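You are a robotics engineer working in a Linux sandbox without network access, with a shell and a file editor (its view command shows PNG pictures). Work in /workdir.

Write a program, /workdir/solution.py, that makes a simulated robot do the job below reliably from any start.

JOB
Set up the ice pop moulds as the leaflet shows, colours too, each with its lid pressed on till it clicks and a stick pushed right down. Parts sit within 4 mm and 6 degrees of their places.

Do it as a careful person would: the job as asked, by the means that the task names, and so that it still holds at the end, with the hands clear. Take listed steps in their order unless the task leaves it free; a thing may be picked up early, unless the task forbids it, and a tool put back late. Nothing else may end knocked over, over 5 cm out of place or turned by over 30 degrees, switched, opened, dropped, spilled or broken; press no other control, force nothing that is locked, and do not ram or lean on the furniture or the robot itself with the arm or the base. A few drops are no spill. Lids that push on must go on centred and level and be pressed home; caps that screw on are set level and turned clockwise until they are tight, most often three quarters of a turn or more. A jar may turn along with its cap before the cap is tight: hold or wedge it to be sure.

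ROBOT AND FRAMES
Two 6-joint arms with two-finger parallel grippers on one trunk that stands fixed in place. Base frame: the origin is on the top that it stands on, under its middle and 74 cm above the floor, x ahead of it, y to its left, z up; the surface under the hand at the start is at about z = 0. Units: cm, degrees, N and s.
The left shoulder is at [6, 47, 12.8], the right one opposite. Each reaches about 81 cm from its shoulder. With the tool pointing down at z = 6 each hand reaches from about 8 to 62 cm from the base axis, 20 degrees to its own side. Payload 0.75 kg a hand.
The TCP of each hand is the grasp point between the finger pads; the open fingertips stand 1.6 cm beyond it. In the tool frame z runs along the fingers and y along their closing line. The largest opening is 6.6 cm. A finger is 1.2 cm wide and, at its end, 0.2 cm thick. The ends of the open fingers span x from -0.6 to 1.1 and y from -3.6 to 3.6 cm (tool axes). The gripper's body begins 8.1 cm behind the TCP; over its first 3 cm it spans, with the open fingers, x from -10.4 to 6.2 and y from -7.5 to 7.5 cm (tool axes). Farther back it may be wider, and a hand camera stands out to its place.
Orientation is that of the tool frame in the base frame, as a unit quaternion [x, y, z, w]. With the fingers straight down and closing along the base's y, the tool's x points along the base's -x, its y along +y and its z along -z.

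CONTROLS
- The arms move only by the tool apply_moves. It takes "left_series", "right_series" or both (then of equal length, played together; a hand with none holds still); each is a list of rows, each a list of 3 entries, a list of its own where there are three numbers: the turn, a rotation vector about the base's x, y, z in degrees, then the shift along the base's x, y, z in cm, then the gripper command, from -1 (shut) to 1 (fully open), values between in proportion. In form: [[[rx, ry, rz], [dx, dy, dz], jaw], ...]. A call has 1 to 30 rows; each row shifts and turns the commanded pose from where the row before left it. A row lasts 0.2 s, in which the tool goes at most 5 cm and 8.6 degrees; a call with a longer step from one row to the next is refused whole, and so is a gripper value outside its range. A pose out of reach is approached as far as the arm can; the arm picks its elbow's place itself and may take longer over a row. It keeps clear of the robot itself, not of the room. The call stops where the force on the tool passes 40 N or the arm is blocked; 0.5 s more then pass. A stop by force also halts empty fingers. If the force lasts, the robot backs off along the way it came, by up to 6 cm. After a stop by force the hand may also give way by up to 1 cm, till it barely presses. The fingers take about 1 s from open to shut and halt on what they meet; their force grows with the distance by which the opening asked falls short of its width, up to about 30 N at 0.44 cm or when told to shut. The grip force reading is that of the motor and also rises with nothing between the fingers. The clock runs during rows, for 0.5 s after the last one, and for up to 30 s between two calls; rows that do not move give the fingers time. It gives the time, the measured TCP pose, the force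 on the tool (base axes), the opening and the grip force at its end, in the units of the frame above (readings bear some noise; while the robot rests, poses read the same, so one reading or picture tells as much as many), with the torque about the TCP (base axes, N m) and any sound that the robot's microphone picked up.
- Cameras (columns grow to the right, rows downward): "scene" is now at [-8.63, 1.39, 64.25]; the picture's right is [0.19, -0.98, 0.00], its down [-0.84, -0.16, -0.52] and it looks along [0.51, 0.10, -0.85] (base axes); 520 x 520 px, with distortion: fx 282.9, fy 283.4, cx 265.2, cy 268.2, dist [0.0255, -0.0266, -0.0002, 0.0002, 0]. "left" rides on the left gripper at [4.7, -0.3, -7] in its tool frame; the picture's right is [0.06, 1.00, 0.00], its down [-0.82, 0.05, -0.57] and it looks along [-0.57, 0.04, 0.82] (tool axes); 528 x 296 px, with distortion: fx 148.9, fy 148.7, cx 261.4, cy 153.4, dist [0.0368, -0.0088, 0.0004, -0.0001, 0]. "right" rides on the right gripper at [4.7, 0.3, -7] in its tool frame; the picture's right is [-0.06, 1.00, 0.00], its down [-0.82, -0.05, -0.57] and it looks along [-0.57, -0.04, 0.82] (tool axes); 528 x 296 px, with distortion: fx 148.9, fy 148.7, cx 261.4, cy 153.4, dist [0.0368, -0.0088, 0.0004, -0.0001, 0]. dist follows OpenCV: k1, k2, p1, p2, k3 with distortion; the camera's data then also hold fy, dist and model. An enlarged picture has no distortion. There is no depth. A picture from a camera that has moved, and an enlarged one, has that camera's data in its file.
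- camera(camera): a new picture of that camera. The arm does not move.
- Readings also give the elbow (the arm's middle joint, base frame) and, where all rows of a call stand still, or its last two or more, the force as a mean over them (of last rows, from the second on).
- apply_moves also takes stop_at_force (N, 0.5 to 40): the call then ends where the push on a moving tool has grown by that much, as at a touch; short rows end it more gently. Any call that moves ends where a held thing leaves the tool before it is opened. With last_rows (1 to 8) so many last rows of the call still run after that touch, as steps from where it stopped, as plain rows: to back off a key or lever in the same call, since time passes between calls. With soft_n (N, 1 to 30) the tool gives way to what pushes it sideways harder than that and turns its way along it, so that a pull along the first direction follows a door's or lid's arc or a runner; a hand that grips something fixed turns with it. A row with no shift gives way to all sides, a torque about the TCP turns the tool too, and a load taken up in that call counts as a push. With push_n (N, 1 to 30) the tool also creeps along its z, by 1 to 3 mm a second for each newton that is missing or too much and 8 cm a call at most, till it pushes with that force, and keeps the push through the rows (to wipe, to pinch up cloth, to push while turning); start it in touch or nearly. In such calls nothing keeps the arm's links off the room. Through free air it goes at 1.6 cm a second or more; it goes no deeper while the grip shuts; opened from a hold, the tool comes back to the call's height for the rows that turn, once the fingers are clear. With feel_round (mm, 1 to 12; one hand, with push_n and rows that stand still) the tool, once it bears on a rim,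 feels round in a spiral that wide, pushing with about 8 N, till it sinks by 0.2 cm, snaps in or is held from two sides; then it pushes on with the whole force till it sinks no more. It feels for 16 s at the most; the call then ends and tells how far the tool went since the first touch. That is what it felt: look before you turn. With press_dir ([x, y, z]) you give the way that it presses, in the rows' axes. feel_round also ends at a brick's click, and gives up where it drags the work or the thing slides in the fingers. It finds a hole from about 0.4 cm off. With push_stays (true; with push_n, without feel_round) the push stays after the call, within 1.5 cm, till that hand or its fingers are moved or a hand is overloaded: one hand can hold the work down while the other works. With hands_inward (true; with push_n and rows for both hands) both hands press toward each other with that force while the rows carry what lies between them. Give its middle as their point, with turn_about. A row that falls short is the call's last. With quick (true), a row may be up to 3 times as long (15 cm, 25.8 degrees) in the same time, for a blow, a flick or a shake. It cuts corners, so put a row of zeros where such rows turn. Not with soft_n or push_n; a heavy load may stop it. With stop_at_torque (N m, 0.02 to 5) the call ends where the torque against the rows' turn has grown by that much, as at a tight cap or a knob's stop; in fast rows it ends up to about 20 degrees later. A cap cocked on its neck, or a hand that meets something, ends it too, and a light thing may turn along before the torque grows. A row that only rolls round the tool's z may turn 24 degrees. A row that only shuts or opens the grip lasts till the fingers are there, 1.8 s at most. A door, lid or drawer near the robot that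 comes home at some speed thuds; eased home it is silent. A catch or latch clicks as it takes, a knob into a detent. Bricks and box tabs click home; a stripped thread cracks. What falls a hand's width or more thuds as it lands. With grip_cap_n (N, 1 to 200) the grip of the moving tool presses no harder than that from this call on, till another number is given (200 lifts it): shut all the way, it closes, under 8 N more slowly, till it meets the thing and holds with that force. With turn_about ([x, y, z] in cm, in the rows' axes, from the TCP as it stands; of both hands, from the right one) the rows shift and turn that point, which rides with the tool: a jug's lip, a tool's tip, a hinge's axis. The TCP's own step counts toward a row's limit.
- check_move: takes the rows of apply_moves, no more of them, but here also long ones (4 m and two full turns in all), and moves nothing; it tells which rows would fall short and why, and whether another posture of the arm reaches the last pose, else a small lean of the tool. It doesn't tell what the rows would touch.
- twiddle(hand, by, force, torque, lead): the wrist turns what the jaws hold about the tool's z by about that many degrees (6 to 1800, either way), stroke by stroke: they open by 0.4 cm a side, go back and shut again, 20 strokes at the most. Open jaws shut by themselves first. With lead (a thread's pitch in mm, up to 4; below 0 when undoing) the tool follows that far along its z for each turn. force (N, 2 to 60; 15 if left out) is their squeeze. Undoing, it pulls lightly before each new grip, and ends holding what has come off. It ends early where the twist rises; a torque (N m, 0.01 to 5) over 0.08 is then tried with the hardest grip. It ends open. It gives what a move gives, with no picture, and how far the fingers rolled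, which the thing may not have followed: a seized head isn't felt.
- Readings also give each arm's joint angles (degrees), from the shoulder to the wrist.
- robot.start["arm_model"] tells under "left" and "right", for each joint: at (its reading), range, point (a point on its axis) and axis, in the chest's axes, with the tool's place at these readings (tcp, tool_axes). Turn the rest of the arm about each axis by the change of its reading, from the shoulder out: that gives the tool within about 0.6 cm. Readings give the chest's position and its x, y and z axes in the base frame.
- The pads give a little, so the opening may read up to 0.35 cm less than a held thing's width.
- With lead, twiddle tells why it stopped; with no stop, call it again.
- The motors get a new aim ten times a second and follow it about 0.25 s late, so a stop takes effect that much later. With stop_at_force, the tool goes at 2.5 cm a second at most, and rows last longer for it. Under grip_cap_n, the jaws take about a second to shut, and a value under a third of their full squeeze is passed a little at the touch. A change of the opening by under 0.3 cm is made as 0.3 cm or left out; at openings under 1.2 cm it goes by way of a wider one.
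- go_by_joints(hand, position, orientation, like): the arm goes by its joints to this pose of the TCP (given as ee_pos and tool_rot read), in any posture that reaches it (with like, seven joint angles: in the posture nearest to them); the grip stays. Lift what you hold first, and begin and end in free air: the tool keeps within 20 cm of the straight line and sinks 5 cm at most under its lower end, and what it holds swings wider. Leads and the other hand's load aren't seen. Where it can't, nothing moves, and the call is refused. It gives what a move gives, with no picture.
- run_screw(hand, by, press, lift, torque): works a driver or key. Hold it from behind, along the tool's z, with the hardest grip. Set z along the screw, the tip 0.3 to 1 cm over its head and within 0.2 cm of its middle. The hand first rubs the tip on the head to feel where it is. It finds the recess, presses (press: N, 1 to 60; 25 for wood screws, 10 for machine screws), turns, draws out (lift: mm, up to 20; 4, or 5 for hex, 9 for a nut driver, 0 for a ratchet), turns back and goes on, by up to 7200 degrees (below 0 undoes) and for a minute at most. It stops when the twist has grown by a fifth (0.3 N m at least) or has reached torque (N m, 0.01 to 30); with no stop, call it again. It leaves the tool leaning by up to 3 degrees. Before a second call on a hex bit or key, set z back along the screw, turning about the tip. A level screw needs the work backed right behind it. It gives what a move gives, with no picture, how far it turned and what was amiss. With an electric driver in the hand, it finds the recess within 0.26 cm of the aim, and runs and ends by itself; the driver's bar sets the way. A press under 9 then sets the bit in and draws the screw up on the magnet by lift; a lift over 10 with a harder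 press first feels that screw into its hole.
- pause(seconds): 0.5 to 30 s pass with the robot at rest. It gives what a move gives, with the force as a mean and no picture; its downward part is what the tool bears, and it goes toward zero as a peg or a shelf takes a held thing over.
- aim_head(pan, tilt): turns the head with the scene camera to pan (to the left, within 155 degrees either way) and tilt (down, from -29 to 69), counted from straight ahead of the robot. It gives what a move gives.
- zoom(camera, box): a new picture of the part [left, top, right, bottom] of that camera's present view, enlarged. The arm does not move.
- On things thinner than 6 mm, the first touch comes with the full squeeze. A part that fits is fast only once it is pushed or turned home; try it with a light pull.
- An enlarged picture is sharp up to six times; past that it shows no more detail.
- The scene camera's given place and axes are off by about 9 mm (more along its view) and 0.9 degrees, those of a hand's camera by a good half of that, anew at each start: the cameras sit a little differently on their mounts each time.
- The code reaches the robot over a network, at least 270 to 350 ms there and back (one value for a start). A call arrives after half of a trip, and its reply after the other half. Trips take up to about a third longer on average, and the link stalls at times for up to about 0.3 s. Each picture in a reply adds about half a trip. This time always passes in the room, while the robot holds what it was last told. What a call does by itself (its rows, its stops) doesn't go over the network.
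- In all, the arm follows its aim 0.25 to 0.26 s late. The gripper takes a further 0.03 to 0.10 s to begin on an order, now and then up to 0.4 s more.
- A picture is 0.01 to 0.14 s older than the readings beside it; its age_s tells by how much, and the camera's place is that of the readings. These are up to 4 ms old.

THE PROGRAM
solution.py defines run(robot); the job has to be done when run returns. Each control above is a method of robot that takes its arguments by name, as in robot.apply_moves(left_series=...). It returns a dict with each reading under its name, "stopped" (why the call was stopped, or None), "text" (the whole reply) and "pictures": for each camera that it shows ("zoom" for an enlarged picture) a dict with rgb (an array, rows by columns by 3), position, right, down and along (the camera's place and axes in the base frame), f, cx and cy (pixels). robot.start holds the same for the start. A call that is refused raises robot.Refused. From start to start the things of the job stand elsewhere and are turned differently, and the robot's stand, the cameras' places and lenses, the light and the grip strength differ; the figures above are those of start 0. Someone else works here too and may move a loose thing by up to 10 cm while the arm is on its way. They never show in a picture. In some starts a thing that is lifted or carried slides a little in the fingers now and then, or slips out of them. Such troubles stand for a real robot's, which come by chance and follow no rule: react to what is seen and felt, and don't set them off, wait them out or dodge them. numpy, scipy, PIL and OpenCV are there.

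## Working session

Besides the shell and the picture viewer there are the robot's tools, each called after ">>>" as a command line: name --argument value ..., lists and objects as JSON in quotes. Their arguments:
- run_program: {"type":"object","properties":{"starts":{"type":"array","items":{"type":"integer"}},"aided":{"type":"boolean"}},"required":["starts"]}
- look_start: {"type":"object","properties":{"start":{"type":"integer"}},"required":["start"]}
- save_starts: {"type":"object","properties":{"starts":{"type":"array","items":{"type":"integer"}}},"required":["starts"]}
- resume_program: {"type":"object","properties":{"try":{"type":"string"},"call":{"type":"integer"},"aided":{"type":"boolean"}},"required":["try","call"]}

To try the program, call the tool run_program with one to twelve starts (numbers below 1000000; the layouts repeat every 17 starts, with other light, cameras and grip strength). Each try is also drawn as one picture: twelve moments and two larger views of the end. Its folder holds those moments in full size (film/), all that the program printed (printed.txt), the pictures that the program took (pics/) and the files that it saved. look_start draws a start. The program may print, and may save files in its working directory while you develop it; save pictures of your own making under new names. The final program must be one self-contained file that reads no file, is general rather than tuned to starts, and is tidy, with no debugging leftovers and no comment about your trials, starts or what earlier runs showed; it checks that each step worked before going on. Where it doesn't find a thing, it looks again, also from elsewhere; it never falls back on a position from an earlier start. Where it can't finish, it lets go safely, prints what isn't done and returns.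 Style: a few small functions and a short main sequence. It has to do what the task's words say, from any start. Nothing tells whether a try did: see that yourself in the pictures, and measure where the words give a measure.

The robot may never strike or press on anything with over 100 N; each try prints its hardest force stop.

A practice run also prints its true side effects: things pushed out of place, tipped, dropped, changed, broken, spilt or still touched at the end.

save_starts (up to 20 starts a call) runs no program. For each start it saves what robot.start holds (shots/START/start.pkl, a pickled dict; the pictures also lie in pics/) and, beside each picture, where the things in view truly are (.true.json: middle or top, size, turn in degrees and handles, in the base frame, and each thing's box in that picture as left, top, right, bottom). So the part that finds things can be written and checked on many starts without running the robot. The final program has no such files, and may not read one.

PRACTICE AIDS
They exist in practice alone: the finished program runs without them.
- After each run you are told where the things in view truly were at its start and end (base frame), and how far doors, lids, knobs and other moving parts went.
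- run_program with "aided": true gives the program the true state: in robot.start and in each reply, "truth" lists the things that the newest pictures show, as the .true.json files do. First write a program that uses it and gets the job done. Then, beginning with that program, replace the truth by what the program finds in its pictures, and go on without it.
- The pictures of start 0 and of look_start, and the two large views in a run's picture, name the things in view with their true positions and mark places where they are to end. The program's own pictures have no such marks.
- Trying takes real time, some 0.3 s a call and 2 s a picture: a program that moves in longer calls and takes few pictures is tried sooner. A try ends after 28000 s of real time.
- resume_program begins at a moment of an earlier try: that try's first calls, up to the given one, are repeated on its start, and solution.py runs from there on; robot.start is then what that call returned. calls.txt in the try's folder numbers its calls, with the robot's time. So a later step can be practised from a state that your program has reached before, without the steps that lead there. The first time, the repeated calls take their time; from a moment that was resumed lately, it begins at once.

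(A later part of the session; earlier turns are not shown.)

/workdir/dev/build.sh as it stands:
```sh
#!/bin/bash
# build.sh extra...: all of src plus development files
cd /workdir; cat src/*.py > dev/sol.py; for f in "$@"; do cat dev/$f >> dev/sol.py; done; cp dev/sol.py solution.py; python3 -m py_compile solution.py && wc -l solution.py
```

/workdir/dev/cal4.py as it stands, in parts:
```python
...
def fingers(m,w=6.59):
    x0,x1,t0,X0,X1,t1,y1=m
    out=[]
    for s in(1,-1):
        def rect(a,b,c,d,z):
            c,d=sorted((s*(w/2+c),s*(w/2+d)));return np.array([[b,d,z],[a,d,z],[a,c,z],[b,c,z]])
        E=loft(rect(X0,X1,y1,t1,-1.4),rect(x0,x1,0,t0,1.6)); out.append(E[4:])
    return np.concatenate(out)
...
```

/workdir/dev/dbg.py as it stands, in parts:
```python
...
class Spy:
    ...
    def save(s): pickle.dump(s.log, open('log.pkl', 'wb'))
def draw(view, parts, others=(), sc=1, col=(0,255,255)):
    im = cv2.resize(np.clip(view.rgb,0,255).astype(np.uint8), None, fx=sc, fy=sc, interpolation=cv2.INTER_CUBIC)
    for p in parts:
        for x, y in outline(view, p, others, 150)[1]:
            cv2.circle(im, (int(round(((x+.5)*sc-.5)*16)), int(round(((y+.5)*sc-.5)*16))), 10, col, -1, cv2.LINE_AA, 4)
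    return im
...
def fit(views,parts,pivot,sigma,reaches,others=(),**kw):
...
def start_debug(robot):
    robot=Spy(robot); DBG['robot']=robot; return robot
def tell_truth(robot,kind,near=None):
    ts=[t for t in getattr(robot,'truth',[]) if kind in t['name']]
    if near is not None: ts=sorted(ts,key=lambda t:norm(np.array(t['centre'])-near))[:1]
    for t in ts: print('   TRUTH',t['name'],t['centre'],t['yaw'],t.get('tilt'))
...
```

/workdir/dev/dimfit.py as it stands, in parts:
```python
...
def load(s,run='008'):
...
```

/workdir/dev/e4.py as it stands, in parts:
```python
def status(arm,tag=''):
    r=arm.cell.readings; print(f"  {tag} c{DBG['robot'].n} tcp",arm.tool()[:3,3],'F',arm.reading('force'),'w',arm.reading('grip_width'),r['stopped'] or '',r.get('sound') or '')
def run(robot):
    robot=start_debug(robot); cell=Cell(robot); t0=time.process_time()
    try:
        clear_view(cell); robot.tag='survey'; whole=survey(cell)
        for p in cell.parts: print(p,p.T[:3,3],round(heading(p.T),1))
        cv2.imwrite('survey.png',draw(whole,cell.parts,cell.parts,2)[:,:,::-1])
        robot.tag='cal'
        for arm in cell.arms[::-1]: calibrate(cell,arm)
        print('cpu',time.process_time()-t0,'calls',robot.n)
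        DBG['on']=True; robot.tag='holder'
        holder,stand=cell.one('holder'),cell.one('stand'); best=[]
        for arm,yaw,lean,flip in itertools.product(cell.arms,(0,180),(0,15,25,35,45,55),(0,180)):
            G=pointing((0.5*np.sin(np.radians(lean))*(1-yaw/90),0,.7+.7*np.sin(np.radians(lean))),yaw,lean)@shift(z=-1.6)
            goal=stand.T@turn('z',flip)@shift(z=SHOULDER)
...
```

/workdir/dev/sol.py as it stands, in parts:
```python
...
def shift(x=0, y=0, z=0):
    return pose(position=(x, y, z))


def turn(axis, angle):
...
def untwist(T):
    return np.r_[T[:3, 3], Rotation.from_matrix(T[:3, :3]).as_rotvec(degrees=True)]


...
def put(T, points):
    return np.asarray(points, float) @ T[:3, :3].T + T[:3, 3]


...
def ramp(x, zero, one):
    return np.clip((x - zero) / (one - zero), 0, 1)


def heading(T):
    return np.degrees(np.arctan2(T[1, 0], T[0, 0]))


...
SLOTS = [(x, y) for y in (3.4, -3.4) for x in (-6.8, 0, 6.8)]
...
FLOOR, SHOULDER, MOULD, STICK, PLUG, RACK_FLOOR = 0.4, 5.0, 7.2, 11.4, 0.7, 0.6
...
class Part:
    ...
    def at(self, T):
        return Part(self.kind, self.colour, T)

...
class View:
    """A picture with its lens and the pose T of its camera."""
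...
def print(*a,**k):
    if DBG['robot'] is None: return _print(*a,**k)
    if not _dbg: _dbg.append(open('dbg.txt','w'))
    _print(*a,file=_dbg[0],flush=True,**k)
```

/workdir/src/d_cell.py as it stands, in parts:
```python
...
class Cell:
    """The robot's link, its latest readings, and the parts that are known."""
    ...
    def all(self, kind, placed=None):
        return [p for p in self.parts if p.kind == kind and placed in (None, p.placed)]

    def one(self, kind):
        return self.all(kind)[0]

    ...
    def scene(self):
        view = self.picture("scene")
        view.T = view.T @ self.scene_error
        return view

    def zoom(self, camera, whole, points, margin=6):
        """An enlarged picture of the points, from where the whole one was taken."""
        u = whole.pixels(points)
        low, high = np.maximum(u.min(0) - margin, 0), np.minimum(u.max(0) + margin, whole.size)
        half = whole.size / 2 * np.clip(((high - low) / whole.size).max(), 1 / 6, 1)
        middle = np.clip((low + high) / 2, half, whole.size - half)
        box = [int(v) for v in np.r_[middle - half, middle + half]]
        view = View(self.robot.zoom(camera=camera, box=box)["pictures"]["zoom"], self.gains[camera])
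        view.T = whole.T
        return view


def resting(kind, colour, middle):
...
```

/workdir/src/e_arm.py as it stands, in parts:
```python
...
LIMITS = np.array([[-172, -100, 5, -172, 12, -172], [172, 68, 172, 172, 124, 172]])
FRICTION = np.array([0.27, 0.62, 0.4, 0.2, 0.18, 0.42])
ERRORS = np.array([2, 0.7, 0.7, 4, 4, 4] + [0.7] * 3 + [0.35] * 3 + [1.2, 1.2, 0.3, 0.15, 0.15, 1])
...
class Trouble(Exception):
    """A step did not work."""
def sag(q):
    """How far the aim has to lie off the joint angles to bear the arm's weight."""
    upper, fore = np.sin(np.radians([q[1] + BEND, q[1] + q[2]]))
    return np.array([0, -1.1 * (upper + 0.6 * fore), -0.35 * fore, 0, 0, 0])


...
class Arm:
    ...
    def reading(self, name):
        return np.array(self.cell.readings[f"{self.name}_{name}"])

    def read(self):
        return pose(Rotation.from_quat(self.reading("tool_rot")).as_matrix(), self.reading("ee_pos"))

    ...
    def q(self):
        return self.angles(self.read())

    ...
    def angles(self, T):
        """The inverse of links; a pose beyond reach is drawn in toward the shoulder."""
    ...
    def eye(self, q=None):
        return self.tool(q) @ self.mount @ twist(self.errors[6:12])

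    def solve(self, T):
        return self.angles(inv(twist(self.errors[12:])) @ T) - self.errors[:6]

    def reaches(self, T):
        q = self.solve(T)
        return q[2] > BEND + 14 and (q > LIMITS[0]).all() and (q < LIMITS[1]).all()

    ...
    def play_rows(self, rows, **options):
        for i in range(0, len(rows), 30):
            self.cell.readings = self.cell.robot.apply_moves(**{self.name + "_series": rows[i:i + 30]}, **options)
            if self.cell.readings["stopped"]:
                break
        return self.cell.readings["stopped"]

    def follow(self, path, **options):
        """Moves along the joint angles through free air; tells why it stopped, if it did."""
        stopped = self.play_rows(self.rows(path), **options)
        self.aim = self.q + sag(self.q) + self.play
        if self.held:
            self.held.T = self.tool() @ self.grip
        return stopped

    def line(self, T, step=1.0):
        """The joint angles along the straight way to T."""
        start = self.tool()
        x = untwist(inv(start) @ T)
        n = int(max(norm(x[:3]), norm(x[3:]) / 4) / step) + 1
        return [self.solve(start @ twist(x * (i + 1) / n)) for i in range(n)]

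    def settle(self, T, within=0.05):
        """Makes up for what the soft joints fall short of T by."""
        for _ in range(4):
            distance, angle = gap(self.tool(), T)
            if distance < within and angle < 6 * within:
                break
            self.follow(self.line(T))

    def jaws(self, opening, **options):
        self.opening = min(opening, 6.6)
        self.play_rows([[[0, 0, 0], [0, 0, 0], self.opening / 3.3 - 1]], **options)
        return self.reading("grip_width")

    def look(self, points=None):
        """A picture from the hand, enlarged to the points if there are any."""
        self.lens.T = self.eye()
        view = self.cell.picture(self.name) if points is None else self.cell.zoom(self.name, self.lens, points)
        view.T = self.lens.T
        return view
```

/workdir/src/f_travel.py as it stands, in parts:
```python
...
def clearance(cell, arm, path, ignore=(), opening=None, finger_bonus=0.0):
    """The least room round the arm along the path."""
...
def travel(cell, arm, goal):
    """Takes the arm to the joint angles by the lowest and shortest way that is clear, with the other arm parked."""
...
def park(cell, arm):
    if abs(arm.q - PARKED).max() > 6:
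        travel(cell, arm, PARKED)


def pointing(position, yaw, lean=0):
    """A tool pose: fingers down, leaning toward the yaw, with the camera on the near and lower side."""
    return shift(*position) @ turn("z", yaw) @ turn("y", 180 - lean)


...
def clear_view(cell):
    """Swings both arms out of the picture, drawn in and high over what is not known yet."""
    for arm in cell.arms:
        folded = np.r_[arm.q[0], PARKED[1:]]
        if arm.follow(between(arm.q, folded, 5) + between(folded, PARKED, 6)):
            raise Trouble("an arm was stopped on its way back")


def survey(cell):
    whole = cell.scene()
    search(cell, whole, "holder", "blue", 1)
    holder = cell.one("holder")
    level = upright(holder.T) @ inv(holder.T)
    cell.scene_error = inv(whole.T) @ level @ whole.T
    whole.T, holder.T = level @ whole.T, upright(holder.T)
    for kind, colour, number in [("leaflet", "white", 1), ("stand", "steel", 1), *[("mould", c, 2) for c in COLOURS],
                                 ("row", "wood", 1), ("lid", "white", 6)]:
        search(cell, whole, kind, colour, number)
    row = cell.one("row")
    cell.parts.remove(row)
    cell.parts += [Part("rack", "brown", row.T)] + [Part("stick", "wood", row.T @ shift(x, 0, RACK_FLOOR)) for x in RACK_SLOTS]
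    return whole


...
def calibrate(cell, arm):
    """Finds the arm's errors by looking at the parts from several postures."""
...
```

View /workdir/dev/a.png

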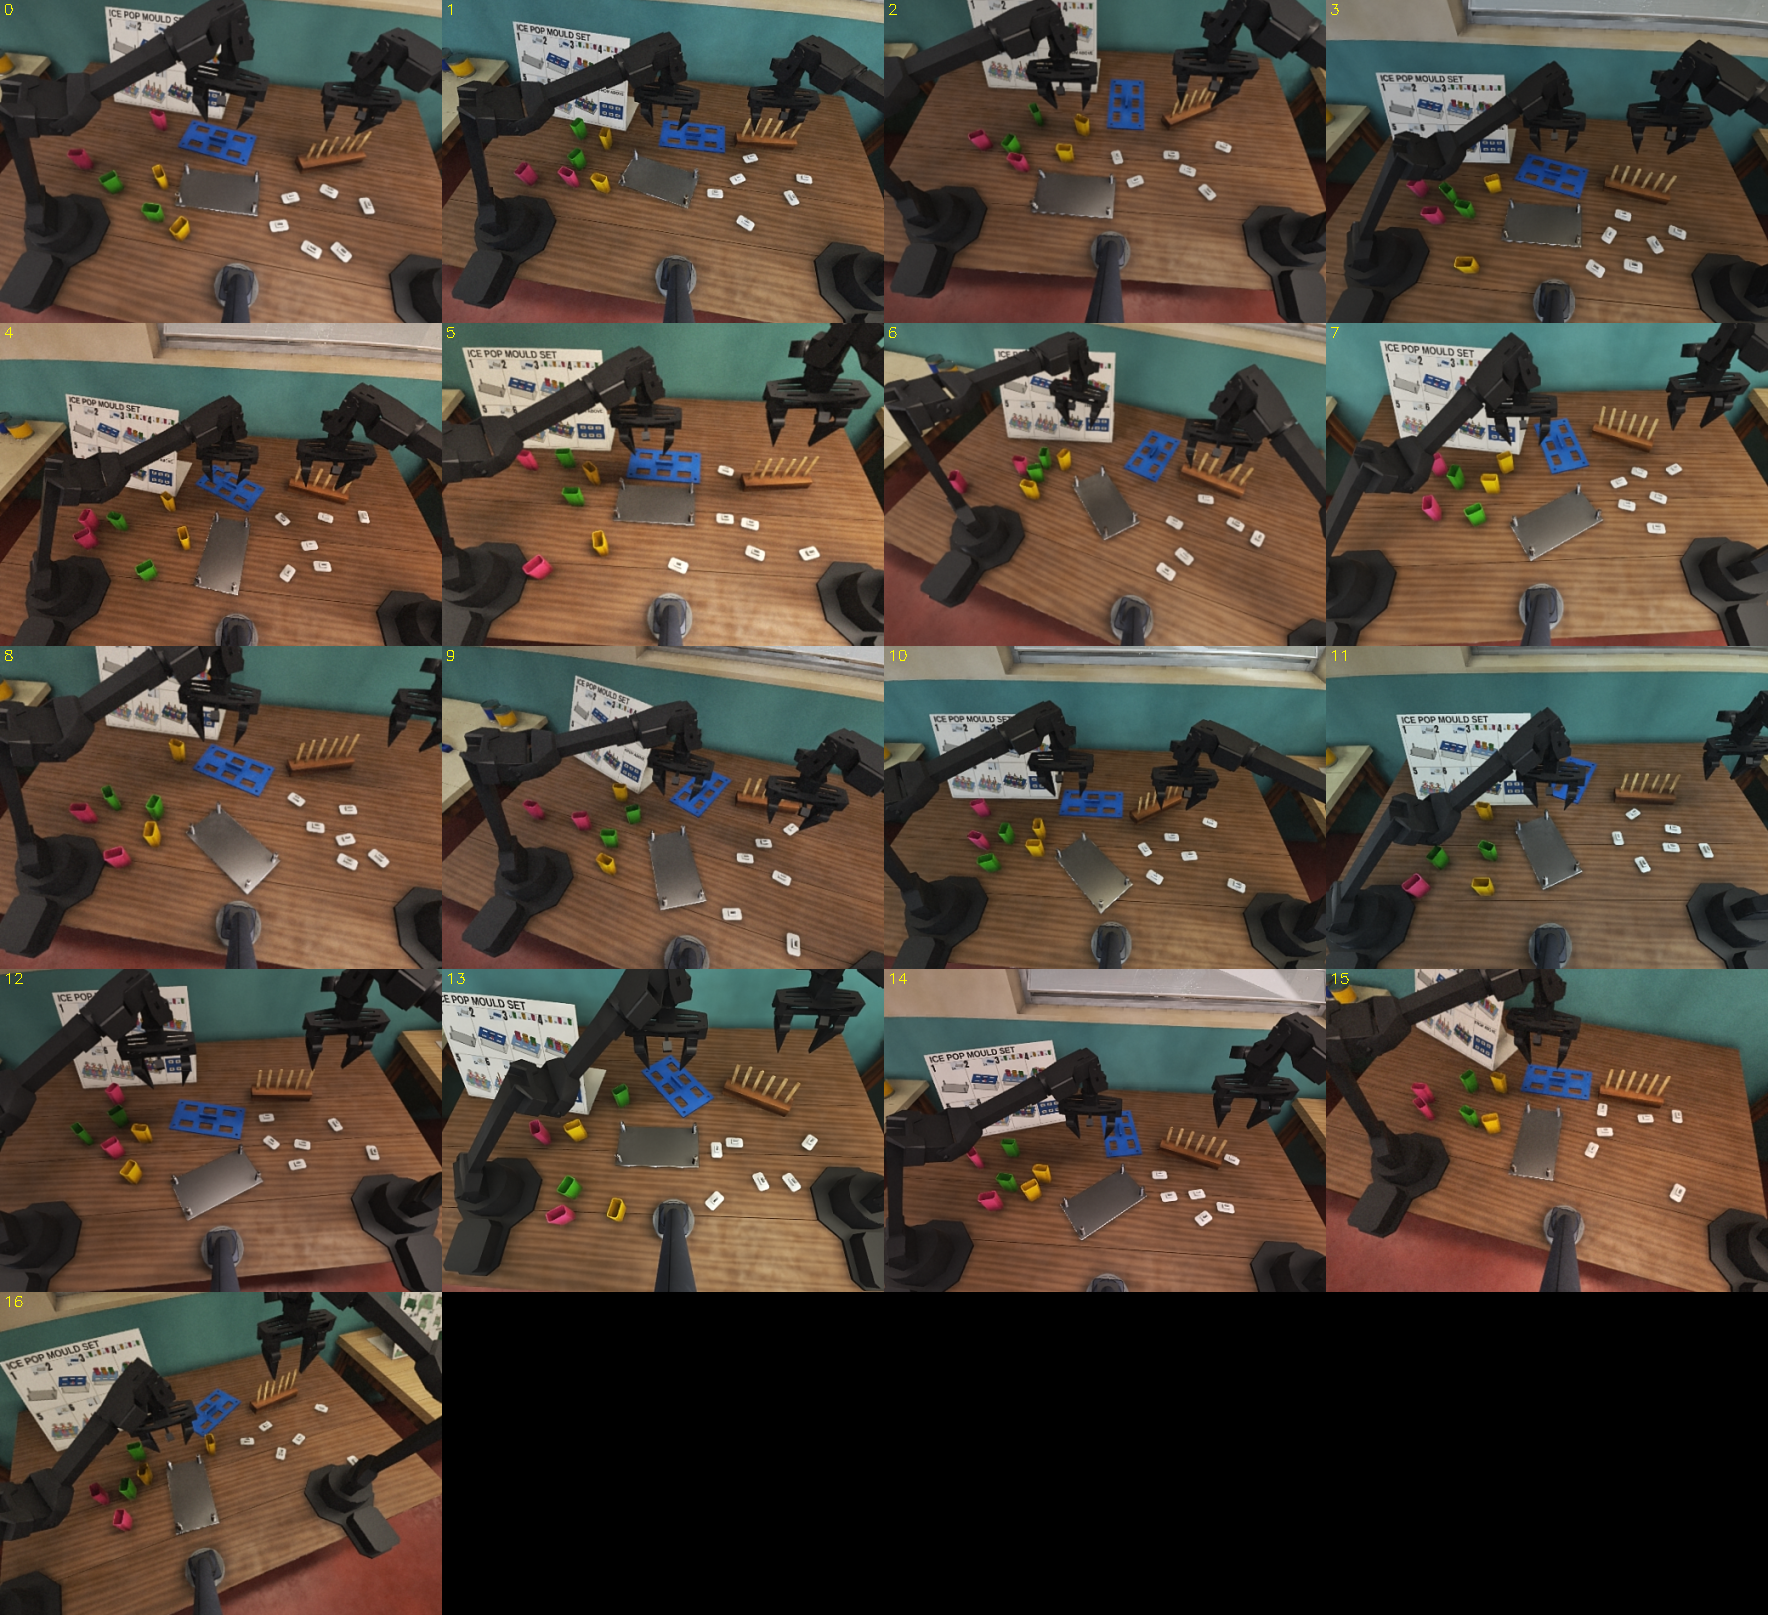

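```bash
cd /workdir/dev; python3 - <<'E'
import pickle
L=pickle.load(open('/workdir/runs/009_start0/log.pkl','rb'))
for l in L[-4:-1]:
    print(l['n'],l['cam'],l['box'],{k:v for k,v in l['pic'].items() if k!='rgb'}); 
print(L[-2]['state']); print(L[-2]['truth'][:3])
E
cat ../runs/009_start0/calls.txt | tail -32; tail -30 ../runs/009_start0/dbg.txt 2>/dev/null || tail -30 ../runs/009_start0/printed.txt
```

```text
79 left None {'position': array([23.65, 15.06, 14.22]), 'right': array([0.9889, 0.1486, 0.0087]), 'down': array([ 0.0819, -0.592 ,  0.8017]), 'along': array([ 0.1243, -0.7921, -0.5976]), 'f': 148.9, 'cx': 261.4, 'cy': 153.4, 'fy': 148.7, 'dist': array([ 0.0368, -0.0088,  0.0004, -0.0001,  0.    ]), 'model': 'radial', 'age_s': 0.024}
80 scene [181, 206, 324, 349] {'position': array([-8.63,  1.39, 64.25]), 'right': array([ 0.1857, -0.9826,  0.    ]), 'down': array([-0.8374, -0.1583, -0.5231]), 'along': array([ 0.514 ,  0.0971, -0.8523]), 'f': 1030.5, 'cx': 306.0, 'cy': 226.1, 'age_s': 0.042}
85 left None {'position': array([23.59, 14.99, 12.83]), 'right': array([0.9878, 0.155 , 0.0078]), 'down': array([ 0.0854, -0.5855,  0.8061]), 'along': array([ 0.1296, -0.7957, -0.5917]), 'f': 148.9, 'cx': 261.4, 'cy': 153.4, 'fy': 148.7, 'dist': array([ 0.0368, -0.0088,  0.0004, -0.0001,  0.    ]), 'model': 'radial', 'age_s': 0.052}
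{'stopped': None, 'time': 128.9, 'left_ee_pos': [24.76, 8.37, 7.84], 'left_tool_rot': [0.664, 0.73, -0.099, 0.129], 'left_force': [-1.7, 5.4, 15.4], 'left_torque': [0.41, 0.03, 0.01], 'left_grip_width': 0.72, 'left_grip_force': 30.3, 'left_joint angles': [61.4, 9.3, 0.0, 110.1, 8.6, 43.2, -28.7], 'left_elbow': [11.1, 37.61, 41.5], 'right_ee_pos': [-14.91, -39.26, 25.14], 'right_tool_rot': [0.764, -0.645, 0.002, -0.001], 'right_force': [-0.5, 0.1, 0.8], 'right_torque': [-0.01, -0.01, 0.0], 'right_grip_width': 6.59, 'right_grip_force': 0.0, 'right_joint angles': [159.8, -25.4, 0.0, 110.3, -0.1, 95.4, 60.1], 'right_elbow': [13.01, -49.59, 42.49], "left joints allow a turn about the tool's z of": [140.0, -200.0], 'chest position': [-0.01, 0.0, 12.79], 'chest axes': [[1.0, 0.0, 0.0001], [0.0, 1.0, 0.0], [-0.0001, 0.0, 1.0]], 'head pan, tilt': [10.7, 58.5]}
[{'name': 'ice pop mould stand', 'centre': [25.3, 9.3, 3.1], 'size': [24.0, 13.0, 6.1], 'yaw': -88.0, 'tilt': 0, 'foot_top_z': [0.0, 6.1]}, {'name': 'mould holder', 'centre': [25.3, 9.2, 6.2], 'size': [24.0, 13.0, 2.4], 'yaw': -88.0, 'tilt': 0, 'foot_top_z': [5.0, 7.4]}, {'name': 'pink ice pop mould', 'centre': [26.5, 52.2, 3.6], 'size': [4.5, 2.6, 7.2], 'yaw': -77.0, 'tilt': 0, 'foot_top_z': [0.0, 7.2]}]
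61 104.0 s camera
62 105.6 s apply_moves
63 106.7 s apply_moves
64 107.7 s apply_moves
65 108.7 s apply_moves
66 109.1 s camera
67 110.7 s apply_moves
68 111.7 s apply_moves
69 112.7 s apply_moves
70 113.7 s apply_moves
71 115.2 s apply_moves
72 115.5 s camera
73 117.3 s apply_moves
74 117.6 s camera
75 121.0 s apply_moves
76 121.3 s camera
77 121.8 s zoom
78 123.0 s apply_moves
79 123.4 s camera
80 123.8 s zoom
81 125.2 s apply_moves
82 126.5 s apply_moves
83 127.7 s apply_moves
84 128.9 s apply_moves
85 129.2 s camera
86 131.7 s apply_moves
87 136.0 s apply_moves
88 138.2 s apply_moves
89 139.5 s apply_moves
90 141.7 s apply_moves
91 147.6 s apply_moves
92 147.9 s camera
   c84 tcp [24.48  9.84  7.53] F [-1.7  5.4 15.4] w 0.72  
   fit#14 c85 holderx1 share 0.95 n 60 moved [-0.    0.01 -0.    0.22  0.33  0.04]
  holder [24.6   9.7   5.01  0.12  0.13 92.71]
   TRUTH mould holder [25.3, 9.2, 6.2] -88.0 0
  drag c86 tcp [24.74  9.06  7.24] F [-8.5 22.8 14.6] w 0.74  
  drag c87 tcp [26.98  7.11  7.28] F [-15.5   8.6   8.9] w 0.76  
  drag c88 tcp [28.55  6.7   7.29] F [-14.7   5.1   5.6] w 0.74  
time: 138.2
left_ee_pos: [28.94, 5.32, 7.54]
left_tool_rot: [0.68, 0.716, -0.108, 0.117]
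left_force: [-14.7, 5.1, 5.6]
left_torque: [-0.08, -0.06, 0.1]
left_grip_width: 0.74
left_grip_force: 30.0
left_joint angles: [57.5, 18.1, 0.0, 97.5, 11.6, 48.9, -36.0]
left_elbow: [14.0, 34.41, 39.5]
right_ee_pos: [-14.91, -39.27, 25.15]
right_tool_rot: [0.764, -0.645, 0.002, -0.001]
right_force: [-0.1, 0.7, 0.3]
right_torque: [0.02, -0.01, 0.01]
right_grip_width: 6.59
right_grip_force: 0.0
right_joint angles: [159.8, -25.4, 0.0, 110.3, -0.1, 95.4, 60.1]
right_elbow: [13.01, -49.59, 42.49]
left joints allow a turn about the tool's z of: [140.0, -210.0]
chest position: [-0.01, 0.0, 12.79]
chest axes: [[1.0, 0.0, 0.0001], [0.0, 1.0, 0.0], [-0.0001, 0.0, 1.0]]
head pan, tilt: [10.7, 58.5]
   TRUTH ice pop mould stand [29.9, 6.6, 3.1] -89.0 0
   TRUTH mould holder [31.7, 6.2, 7.2] -80.0 7
```

```bash
cd /workdir; python3 - <<'E'
import re
p='src/e_arm.py'; s=open(p).read()
s=s.replace("FRICTION = np.array([0.27, 0.62, 0.4, 0.2, 0.18, 0.42])","FRICTION = np.array([0.22, 0.38, 0.25, 0.06, 0.06, 0.18])")
s=s.replace('''        view.T = self.lens.T
        return view
''','''        self.seen_from = self.angles(view.T @ inv(self.mount))
        view.T = self.eye(self.seen_from)
        return view
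''')
s=s.replace("def settle(self, T, within=0.05):","def settle(self, T, within=0.07):").replace("for _ in range(4):\n            distance","for _ in range(3):\n            distance")
open(p,'w').write(s)
p='src/d_cell.py'; s=open(p).read()
s=s.replace('''        view = View(self.robot.zoom(camera=camera, box=box)["pictures"]["zoom"], self.gains[camera])
        view.T = whole.T
        return view
''','''        view = View(self.robot.zoom(camera=camera, box=box)["pictures"]["zoom"], self.gains[camera])
        if camera == "scene":
            view.T = whole.T
        return view
''')
open(p,'w').write(s)
p='src/f_travel.py'; s=open(p).read()
s=s.replace("def survey(cell):\n    whole = cell.scene()","def survey(cell):\n    whole = cell.overview = cell.scene()")
open(p,'w').write(s)
E
cat > src/g_hands.py <<'E'


# ---------------------------------------------------------------- taking hold

Hold = collections.namedtuple("Hold", "height widths spare force lean")
HOLDS = {"holder": Hold(0.7, (0.8,), 2.7, 200, 15), "mould": Hold(MOULD - 1.7, (2.6, 4.5), 1.6, 12, 0),
         "lid": Hold(1.0, (1.2, 1.95), 1.6, 200, 0), "stick": Hold(STICK - 2.4, (0.2, 1.0), 1.6, 200, 0)}
Grasp = collections.namedtuple("Grasp", "T width cost")


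def grasps(kind):
    """The tool's poses in the part's frame by which it can be held."""
    hold = HOLDS[kind]
    for (across, width), yaw, lean in itertools.product(enumerate(hold.widths), (0, 180), range(-30, 61, 5)):
        sine = np.sin(np.radians(lean))
        T = turn("z", yaw + 90 * across) @ pointing((0.7 * sine, 0, hold.height + 0.7 * abs(sine)), 0, lean)
        yield Grasp(T @ shift(z=-1.6), width, across + ((lean - hold.lean) / 25) ** 2 + (lean < 0) * 0.2)


def awkwardness(cell, arm, part, T, opening, rise):
    """The cost of a tool pose that is reached from straight above; infinite where it will not do."""
    ends = [T, shift(z=rise) @ T]
    if not all(arm.reaches(end) for end in ends):
        return np.inf
    path = [arm.solve(end) for end in ends]
    room = clearance(cell, arm, path, [part], opening, 0.45).min()
    margin = min(np.minimum(q - LIMITS[0], LIMITS[1] - q).min() for q in path)
    stretch = ramp(min(q[2] for q in path), 45, 25)
    return np.inf if room < 0.4 else 1.5 * ramp(room, 1.0, 0.4) + ramp(margin, 12, 0) + stretch


def plan(cell, part, goal, rise):
    """The cheapest arm, grasp and way round that take the part to the goal, with the cost first."""
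    best = (np.inf, None, None, None)
    for grasp, arm in itertools.product(sorted(grasps(part.kind), key=lambda g: g.cost), cell.arms):
        if grasp.cost >= best[0]:
            break
        opening = grasp.width + HOLDS[part.kind].spare
        cost = grasp.cost + awkwardness(cell, arm, part, part.T @ grasp.T, opening, 4)
        for flip in (0, 180) if cost < best[0] else ():
            total = cost + awkwardness(cell, arm, part, goal @ turn("z", flip) @ grasp.T, grasp.width + 1, rise)
            if total < best[0]:
                best = (total, arm, grasp, turn("z", flip))
    return best


def refit(cell, views, parts, sigma, reaches, pivot=None, least=0.6):
    """Moves the parts to where the pictures show them; tells whether they do."""
    found = fit(views, parts, parts[0].T if pivot is None else pivot, sigma, reaches, cell.parts)
    if found.share < least or found.count < 25:
        return False
    for part in parts:
        part.T = found.motion @ part.T
    return True


def corners(*parts):
    return np.concatenate([put(p.T, p.shape.corners) for p in parts])


def regard(cell, arm, view=None):
    """Measures how the held part lies in the fingers."""
    part = arm.held
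    view = view or arm.look(corners(part))
    tool = arm.tool(arm.seen_from)
    part.T = tool @ arm.grip
    scale = view.focal[0] / 300
    seen = refit(cell, [view], [part], [0.3, 0.15, 0.3, 1, 4, 1], [int(r * scale + 2) for r in (16, 8, 4, 2)], tool)
    arm.grip = inv(tool) @ part.T
    return seen


def pick(cell, arm, part, grasp):
    hold = HOLDS[part.kind]
    arm.opening = grasp.width + hold.spare
    travel(cell, arm, arm.solve(shift(z=4.5) @ part.T @ grasp.T))
    for height, sigma in ((2.6, [0.6, 0.6, 0.1, 0.5, 0.5, 5]), (0, [0.2, 0.2, 0.1, 0.5, 0.5, 2])):
        view = arm.look(np.r_[corners(part) + 1, corners(part) - 1])
        scale = view.focal[0] / 300
        if not refit(cell, [view], [part], sigma, [int(r * scale + 2) for r in (16, 8, 4, 2)]):
            raise Trouble(f"the {part} is not where it was")
        arm.settle(shift(z=height) @ part.T @ grasp.T, 0.1)
    width = arm.jaws(0, grip_cap_n=hold.force)
    if not grasp.width - 0.4 < width < grasp.width + 0.3:
        raise Trouble(f"the fingers missed the {part}")
    arm.held, arm.grip = part, inv(arm.tool()) @ part.T
    arm.follow(arm.line(shift(z=4) @ arm.tool()))
    regard(cell, arm)


def let_go(cell, arm, width):
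    arm.jaws(width + 1)
    arm.held = None
    arm.follow(arm.line(shift(z=4) @ arm.tool()))
E
cat > dev/e6.py <<'E'
def status(arm,tag=''):
    r=arm.cell.readings; print(f"  {tag} c{DBG['robot'].n} tcp",arm.tool()[:3,3],'F',arm.reading('force'),'w',arm.reading('grip_width'),r['stopped'] or '',r.get('sound') or '', 'held', untwist(arm.held.T) if arm.held else '')
def assembly(cell): return [p for p in cell.parts if p.placed]
def align(cell,arm,part,support,rel,hover):
    travel(cell,arm,arm.solve(shift(z=hover+1)@support.T@rel@inv(arm.grip)))
    for i in range(4):
        goal=part.at(support.T@rel)
        region=put(goal.T,[[x,y,z] for x in(-4,4) for y in (-4,4) for z in (0,hover+part.shape.corners[:,2].max())])
        view=arm.look(region if part.kind!='holder' else None); scale=view.focal[0]/300
        regard(cell,arm,view)
        if part.kind!='holder':
            refit(cell,[view],assembly(cell),[.3,.3,.15,.3,.3,1],[int(r*scale+2) for r in (12,6,3,2)],goal.T)
        if support.kind in('mould','lid'):
            refit(cell,[view],[support],[.1,.1,.03,.5,.5,1.5],[int(r*scale+2) for r in (5,3,2)])
        e=untwist(inv(shift(z=hover)@support.T@rel)@part.T); print('   align',e)
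        if norm(e[:2])<.07 and abs(e[2])<.3 and norm(e[3:])<1: break
        arm.settle(shift(z=hover)@support.T@rel@inv(arm.grip))
def run(robot):
    robot=start_debug(robot); cell=Cell(robot); t0=time.process_time()
    try:
        clear_view(cell); robot.tag='survey'; whole=survey(cell)
        for p in cell.parts: print(p,p.T[:3,3],round(heading(p.T),1))
        cv2.imwrite('survey.png',draw(whole,cell.parts,cell.parts,2)[:,:,::-1])
        robot.tag='cal'
        for arm in cell.arms[::-1]: calibrate(cell,arm)
        print('cpu',time.process_time()-t0,'calls',robot.n)
        DBG['on']=True; robot.tag='holder'
        holder,stand=cell.one('holder'),cell.one('stand')
        cost,arm,g,flip=plan(cell,holder,stand.T@shift(z=SHOULDER),3); print('plan',cost,arm.name,untwist(g.T))
        rel=shift(z=SHOULDER)@flip
        travel(cell,arm,arm.solve(shift(z=7)@stand.T@rel@g.T)); refit(cell,[arm.look()],[stand],[1,1,.2,.3,.3,3],(12,7,4,3))
        pick(cell,arm,holder,g); align(cell,arm,holder,stand,rel,1.6)
        for z in (.5,0): arm.follow(arm.line(shift(z=z)@stand.T@rel@inv(arm.grip),.3)); status(arm)
        let_go(cell,arm,2); holder.placed=stand.placed=True; holder.T=stand.T@rel
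        slots=sorted(SLOTS,key=lambda c:-norm(put(holder.T,[*c,0])-cell.arms[1].shoulder))[-3:]
        ms=[]
        for c in slots:
            robot.tag='mould'; rel=shift(*c,FLOOR-SHOULDER)
            t=time.process_time()
            (cost,arm,g,flip),part=min(((plan(cell,p,holder.T@rel,6),p) for p in cell.all('mould',False)),key=lambda o:o[0][0]); print('plan',part,cost,arm.name,g.width,g.cost,time.process_time()-t)
            rel=rel@flip
            pick(cell,arm,part,g); status(arm,'picked'); align(cell,arm,part,holder,rel,5.8)
            for z in (3,.5,0): arm.follow(arm.line(shift(z=z)@holder.T@rel@inv(arm.grip),.5)); status(arm)
            let_go(cell,arm,g.width); part.placed=True; part.T=holder.T@rel; ms.append(part)
            refit(cell,[arm.look(corners(part))],[part],[.2,.2,.2,2,2,2],(12,6,3,3)); tell_truth(robot,'ice pop mould',part.middle)
        ls=[]
        for k,m in enumerate(ms):
            robot.tag='lid'; rel=shift(z=MOULD-PLUG)
            (cost,arm,g,flip),part=min(((plan(cell,p,m.T@rel,3),p) for p in cell.all('lid',False)),key=lambda o:o[0][0]); print('plan',part,cost,arm.name,g.width,g.cost)
            rel=rel@flip
            pick(cell,arm,part,g); status(arm,'picked'); align(cell,arm,part,m,rel,1.5)
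            for z in (.7,.3,0): arm.follow(arm.line(shift(z=z)@m.T@rel@inv(arm.grip),.3)); status(arm)
            if k==0:
                for z in range(4): arm.follow(arm.line(shift(z=-.2)@arm.tool(),.3)); status(arm,'press')
            else:
                for n in (12,25):
                    arm.play_rows([[[0,0,0],[0,0,0],-1]]*8,push_n=n,press_dir=[0,0,-1]); arm.held.T=arm.tool()@arm.grip; status(arm,'push'); print(cell.readings['text'].split('head pan')[1])
                arm.aim=arm.q+sag(arm.q)
            regard(cell,arm); tell_truth(robot,'lid',part.middle)
            let_go(cell,arm,g.width); part.placed=True; part.T=m.T@rel; ls.append(part)
            refit(cell,[arm.look(corners(part))],[part],[.2,.2,.2,2,2,2],(12,6,3,3)); tell_truth(robot,'lid',part.middle)
        for k,l in enumerate(ls):
            robot.tag='stick'; rel=shift(z=PLUG-MOULD+.2)
            (cost,arm,g,flip),part=min(((plan(cell,p,l.T@rel,9.5),p) for p in cell.all('stick',False)),key=lambda o:o[0][0]); print('plan',part,cost,arm.name,g.width,g.cost)
            rel=rel@flip
            pick(cell,arm,part,g); status(arm,'picked'); align(cell,arm,part,l,rel,9.0)
            for z in (8,7,6,4,2,.5,0,-.2):
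                arm.follow(arm.line(shift(z=z)@l.T@rel@inv(arm.grip),.4)); status(arm,z)
                if arm.reading('force')[2]>30: break
            regard(cell,arm)
            let_go(cell,arm,g.width); part.placed=True; part.T=l.T@rel
            refit(cell,[arm.look(corners(part))],[part],[.2,.2,.2,2,2,2],(12,6,3,3)); tell_truth(robot,'stick',part.middle)
        for arm in cell.arms: park(cell,arm)
    except Trouble as e: print('TROUBLE',e)
    finally: robot.save()
E
dev/build.sh dbg.py e6.py
```

```text
966 solution.py
```

>>> run_program --starts '[3,12]' --aided true

```text
start 3: the program ran to its end; ended at 354 s after 221 calls; force stops 0; side effects: pm lid5 is still touched; picture: runs/011_start3/film.png
truly, at the start (base frame, cm): ice pop mould stand middle [21.3, 5.0, 3.1], turned -90.0 degrees; mould holder middle [40.7, 3.8, 1.2], turned -104.0 degrees; pink ice pop mould middle [19.5, 37.7, 3.6], turned -80.0 degrees; yellow ice pop mould middle [6.3, 23.2, 3.6], turned 95.0 degrees; green ice pop mould middle [22.4, 28.9, 3.6], turned -99.0 degrees; green ice pop mould middle [27.7, 35.9, 3.6], turned 55.0 degrees; pink ice pop mould middle [29.5, 47.0, 3.6], turned -9.0 degrees; yellow ice pop mould middle [32.4, 22.7, 3.6], turned 117.0 degrees; ice pop stick middle [37.3, -16.5, 6.3], turned -100.0 degrees; ice pop stick middle [36.9, -19.9, 6.3], turned -100.0 degrees; ice pop stick middle [36.3, -23.2, 6.3], turned -100.0 degrees; ice pop stick middle [35.4, -26.5, 6.3], turned -100.0 degrees; ice pop stick middle [35.1, -29.9, 6.3], turned -100.0 degrees; ice pop stick middle [34.5, -33.3, 6.3], turned -100.0 degrees; mould lid middle [9.3, -10.7, 1.1], turned -121.0 degrees; mould lid middle [10.9, -21.1,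 1.1], turned -100.0 degrees
truly, at the end (base frame, cm): ice pop mould stand middle [21.3, 5.0, 3.1], turned -90.0 degrees; mould holder middle [21.3, 5.0, 6.2], turned -90.0 degrees; pink ice pop mould middle [18.0, 5.2, 4.4], turned 90.0 degrees; yellow ice pop mould middle [6.3, 23.2, 3.6], turned 95.0 degrees; green ice pop mould middle [17.9, -1.8, 4.4], turned 90.0 degrees; green ice pop mould middle [27.7, 35.9, 3.6], turned 55.0 degrees; pink ice pop mould middle [24.7, -1.9, 4.4], turned -90.0 degrees; yellow ice pop mould middle [32.4, 22.7, 3.6], turned 117.0 degrees; ice pop stick middle [37.3, -16.5, 6.3], turned -100.0 degrees; ice pop stick middle [36.9, -19.9, 6.3], turned -100.0 degrees; ice pop stick middle [36.3, -23.2, 6.3], turned -100.0 degrees; ice pop stick middle [35.4, -26.5, 6.3], turned -100.0 degrees; ice pop stick middle [35.1, -29.9, 6.3], turned -100.0 degrees; ice pop stick middle [34.5, -33.3, 6.3], turned -100.0 degrees; mould lid middle [9.3, -10.7, 1.1], turned -121.0 degrees; mould lid middle [18.0, 5.2, 8.6], turned -91.0 degrees

start 12: the program ran to its end; ended at 424 s after 279 calls; force stops 0; side effects: none; picture: runs/011_start12/film.png
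truly, at the start (base frame, cm): ice pop mould stand middle [18.5, 0.2, 3.1], turned -67.0 degrees; mould holder middle [41.7, 1.6, 1.2], turned -105.0 degrees; pink ice pop mould middle [30.1, 30.0, 3.6], turned 126.0 degrees; yellow ice pop mould middle [21.6, 23.7, 3.6], turned 150.0 degrees; green ice pop mould middle [36.1, 40.4, 3.6], turned 41.0 degrees; green ice pop mould middle [42.2, 30.3, 3.6], turned -48.0 degrees; pink ice pop mould middle [52.1, 32.9, 3.6], turned -31.0 degrees; yellow ice pop mould middle [34.7, 22.1, 3.6], turned 79.0 degrees; ice pop stick middle [50.6, -16.5, 6.3], turned -95.0 degrees; ice pop stick middle [50.6, -19.9, 6.3], turned -95.0 degrees; ice pop stick middle [50.3, -23.3, 6.3], turned -95.0 degrees; ice pop stick middle [49.7, -26.6, 6.3], turned -95.0 degrees; ice pop stick middle [49.7, -30.1, 6.3], turned -95.0 degrees; ice pop stick middle [49.3, -33.4, 6.3], turned -95.0 degrees; mould lid middle [21.6, -24.3, 1.1], turned -83.0 degrees; mould lid middle [28.5, -27.7, 1.1], turned -108.0 degrees
truly, at the end (base frame, cm): ice pop mould stand middle [18.5, 0.2, 3.1], turned -67.0 degrees; mould holder middle [18.4, 0.3, 6.2], turned -67.0 degrees; pink ice pop mould middle [15.4, -0.9, 4.4], turned -67.0 degrees; yellow ice pop mould middle [21.6, 23.7, 3.6], turned 150.0 degrees; green ice pop mould middle [36.1, 40.4, 3.6], turned 41.0 degrees; green ice pop mould middle [17.9, -7.3, 4.4], turned 112.0 degrees; pink ice pop mould middle [24.2, -4.8, 4.4], turned -67.0 degrees; yellow ice pop mould middle [34.7, 22.1, 3.6], turned 79.0 degrees; ice pop stick middle [50.6, -16.5, 6.3], turned -95.0 degrees; ice pop stick middle [50.6, -19.9, 6.3], turned -95.0 degrees; ice pop stick middle [50.3, -23.3, 6.3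], turned -95.0 degrees; ice pop stick middle [49.7, -26.6, 6.3], turned -95.0 degrees; ice pop stick middle [49.7, -30.1, 6.3], turned -95.0 degrees; ice pop stick middle [49.3, -33.4, 6.3], turned -95.0 degrees; mould lid middle [15.4, -0.9, 8.6], turned -68.0 degrees; mould lid middle [24.2, -4.8, 8.5], turned 113.0 degrees
```

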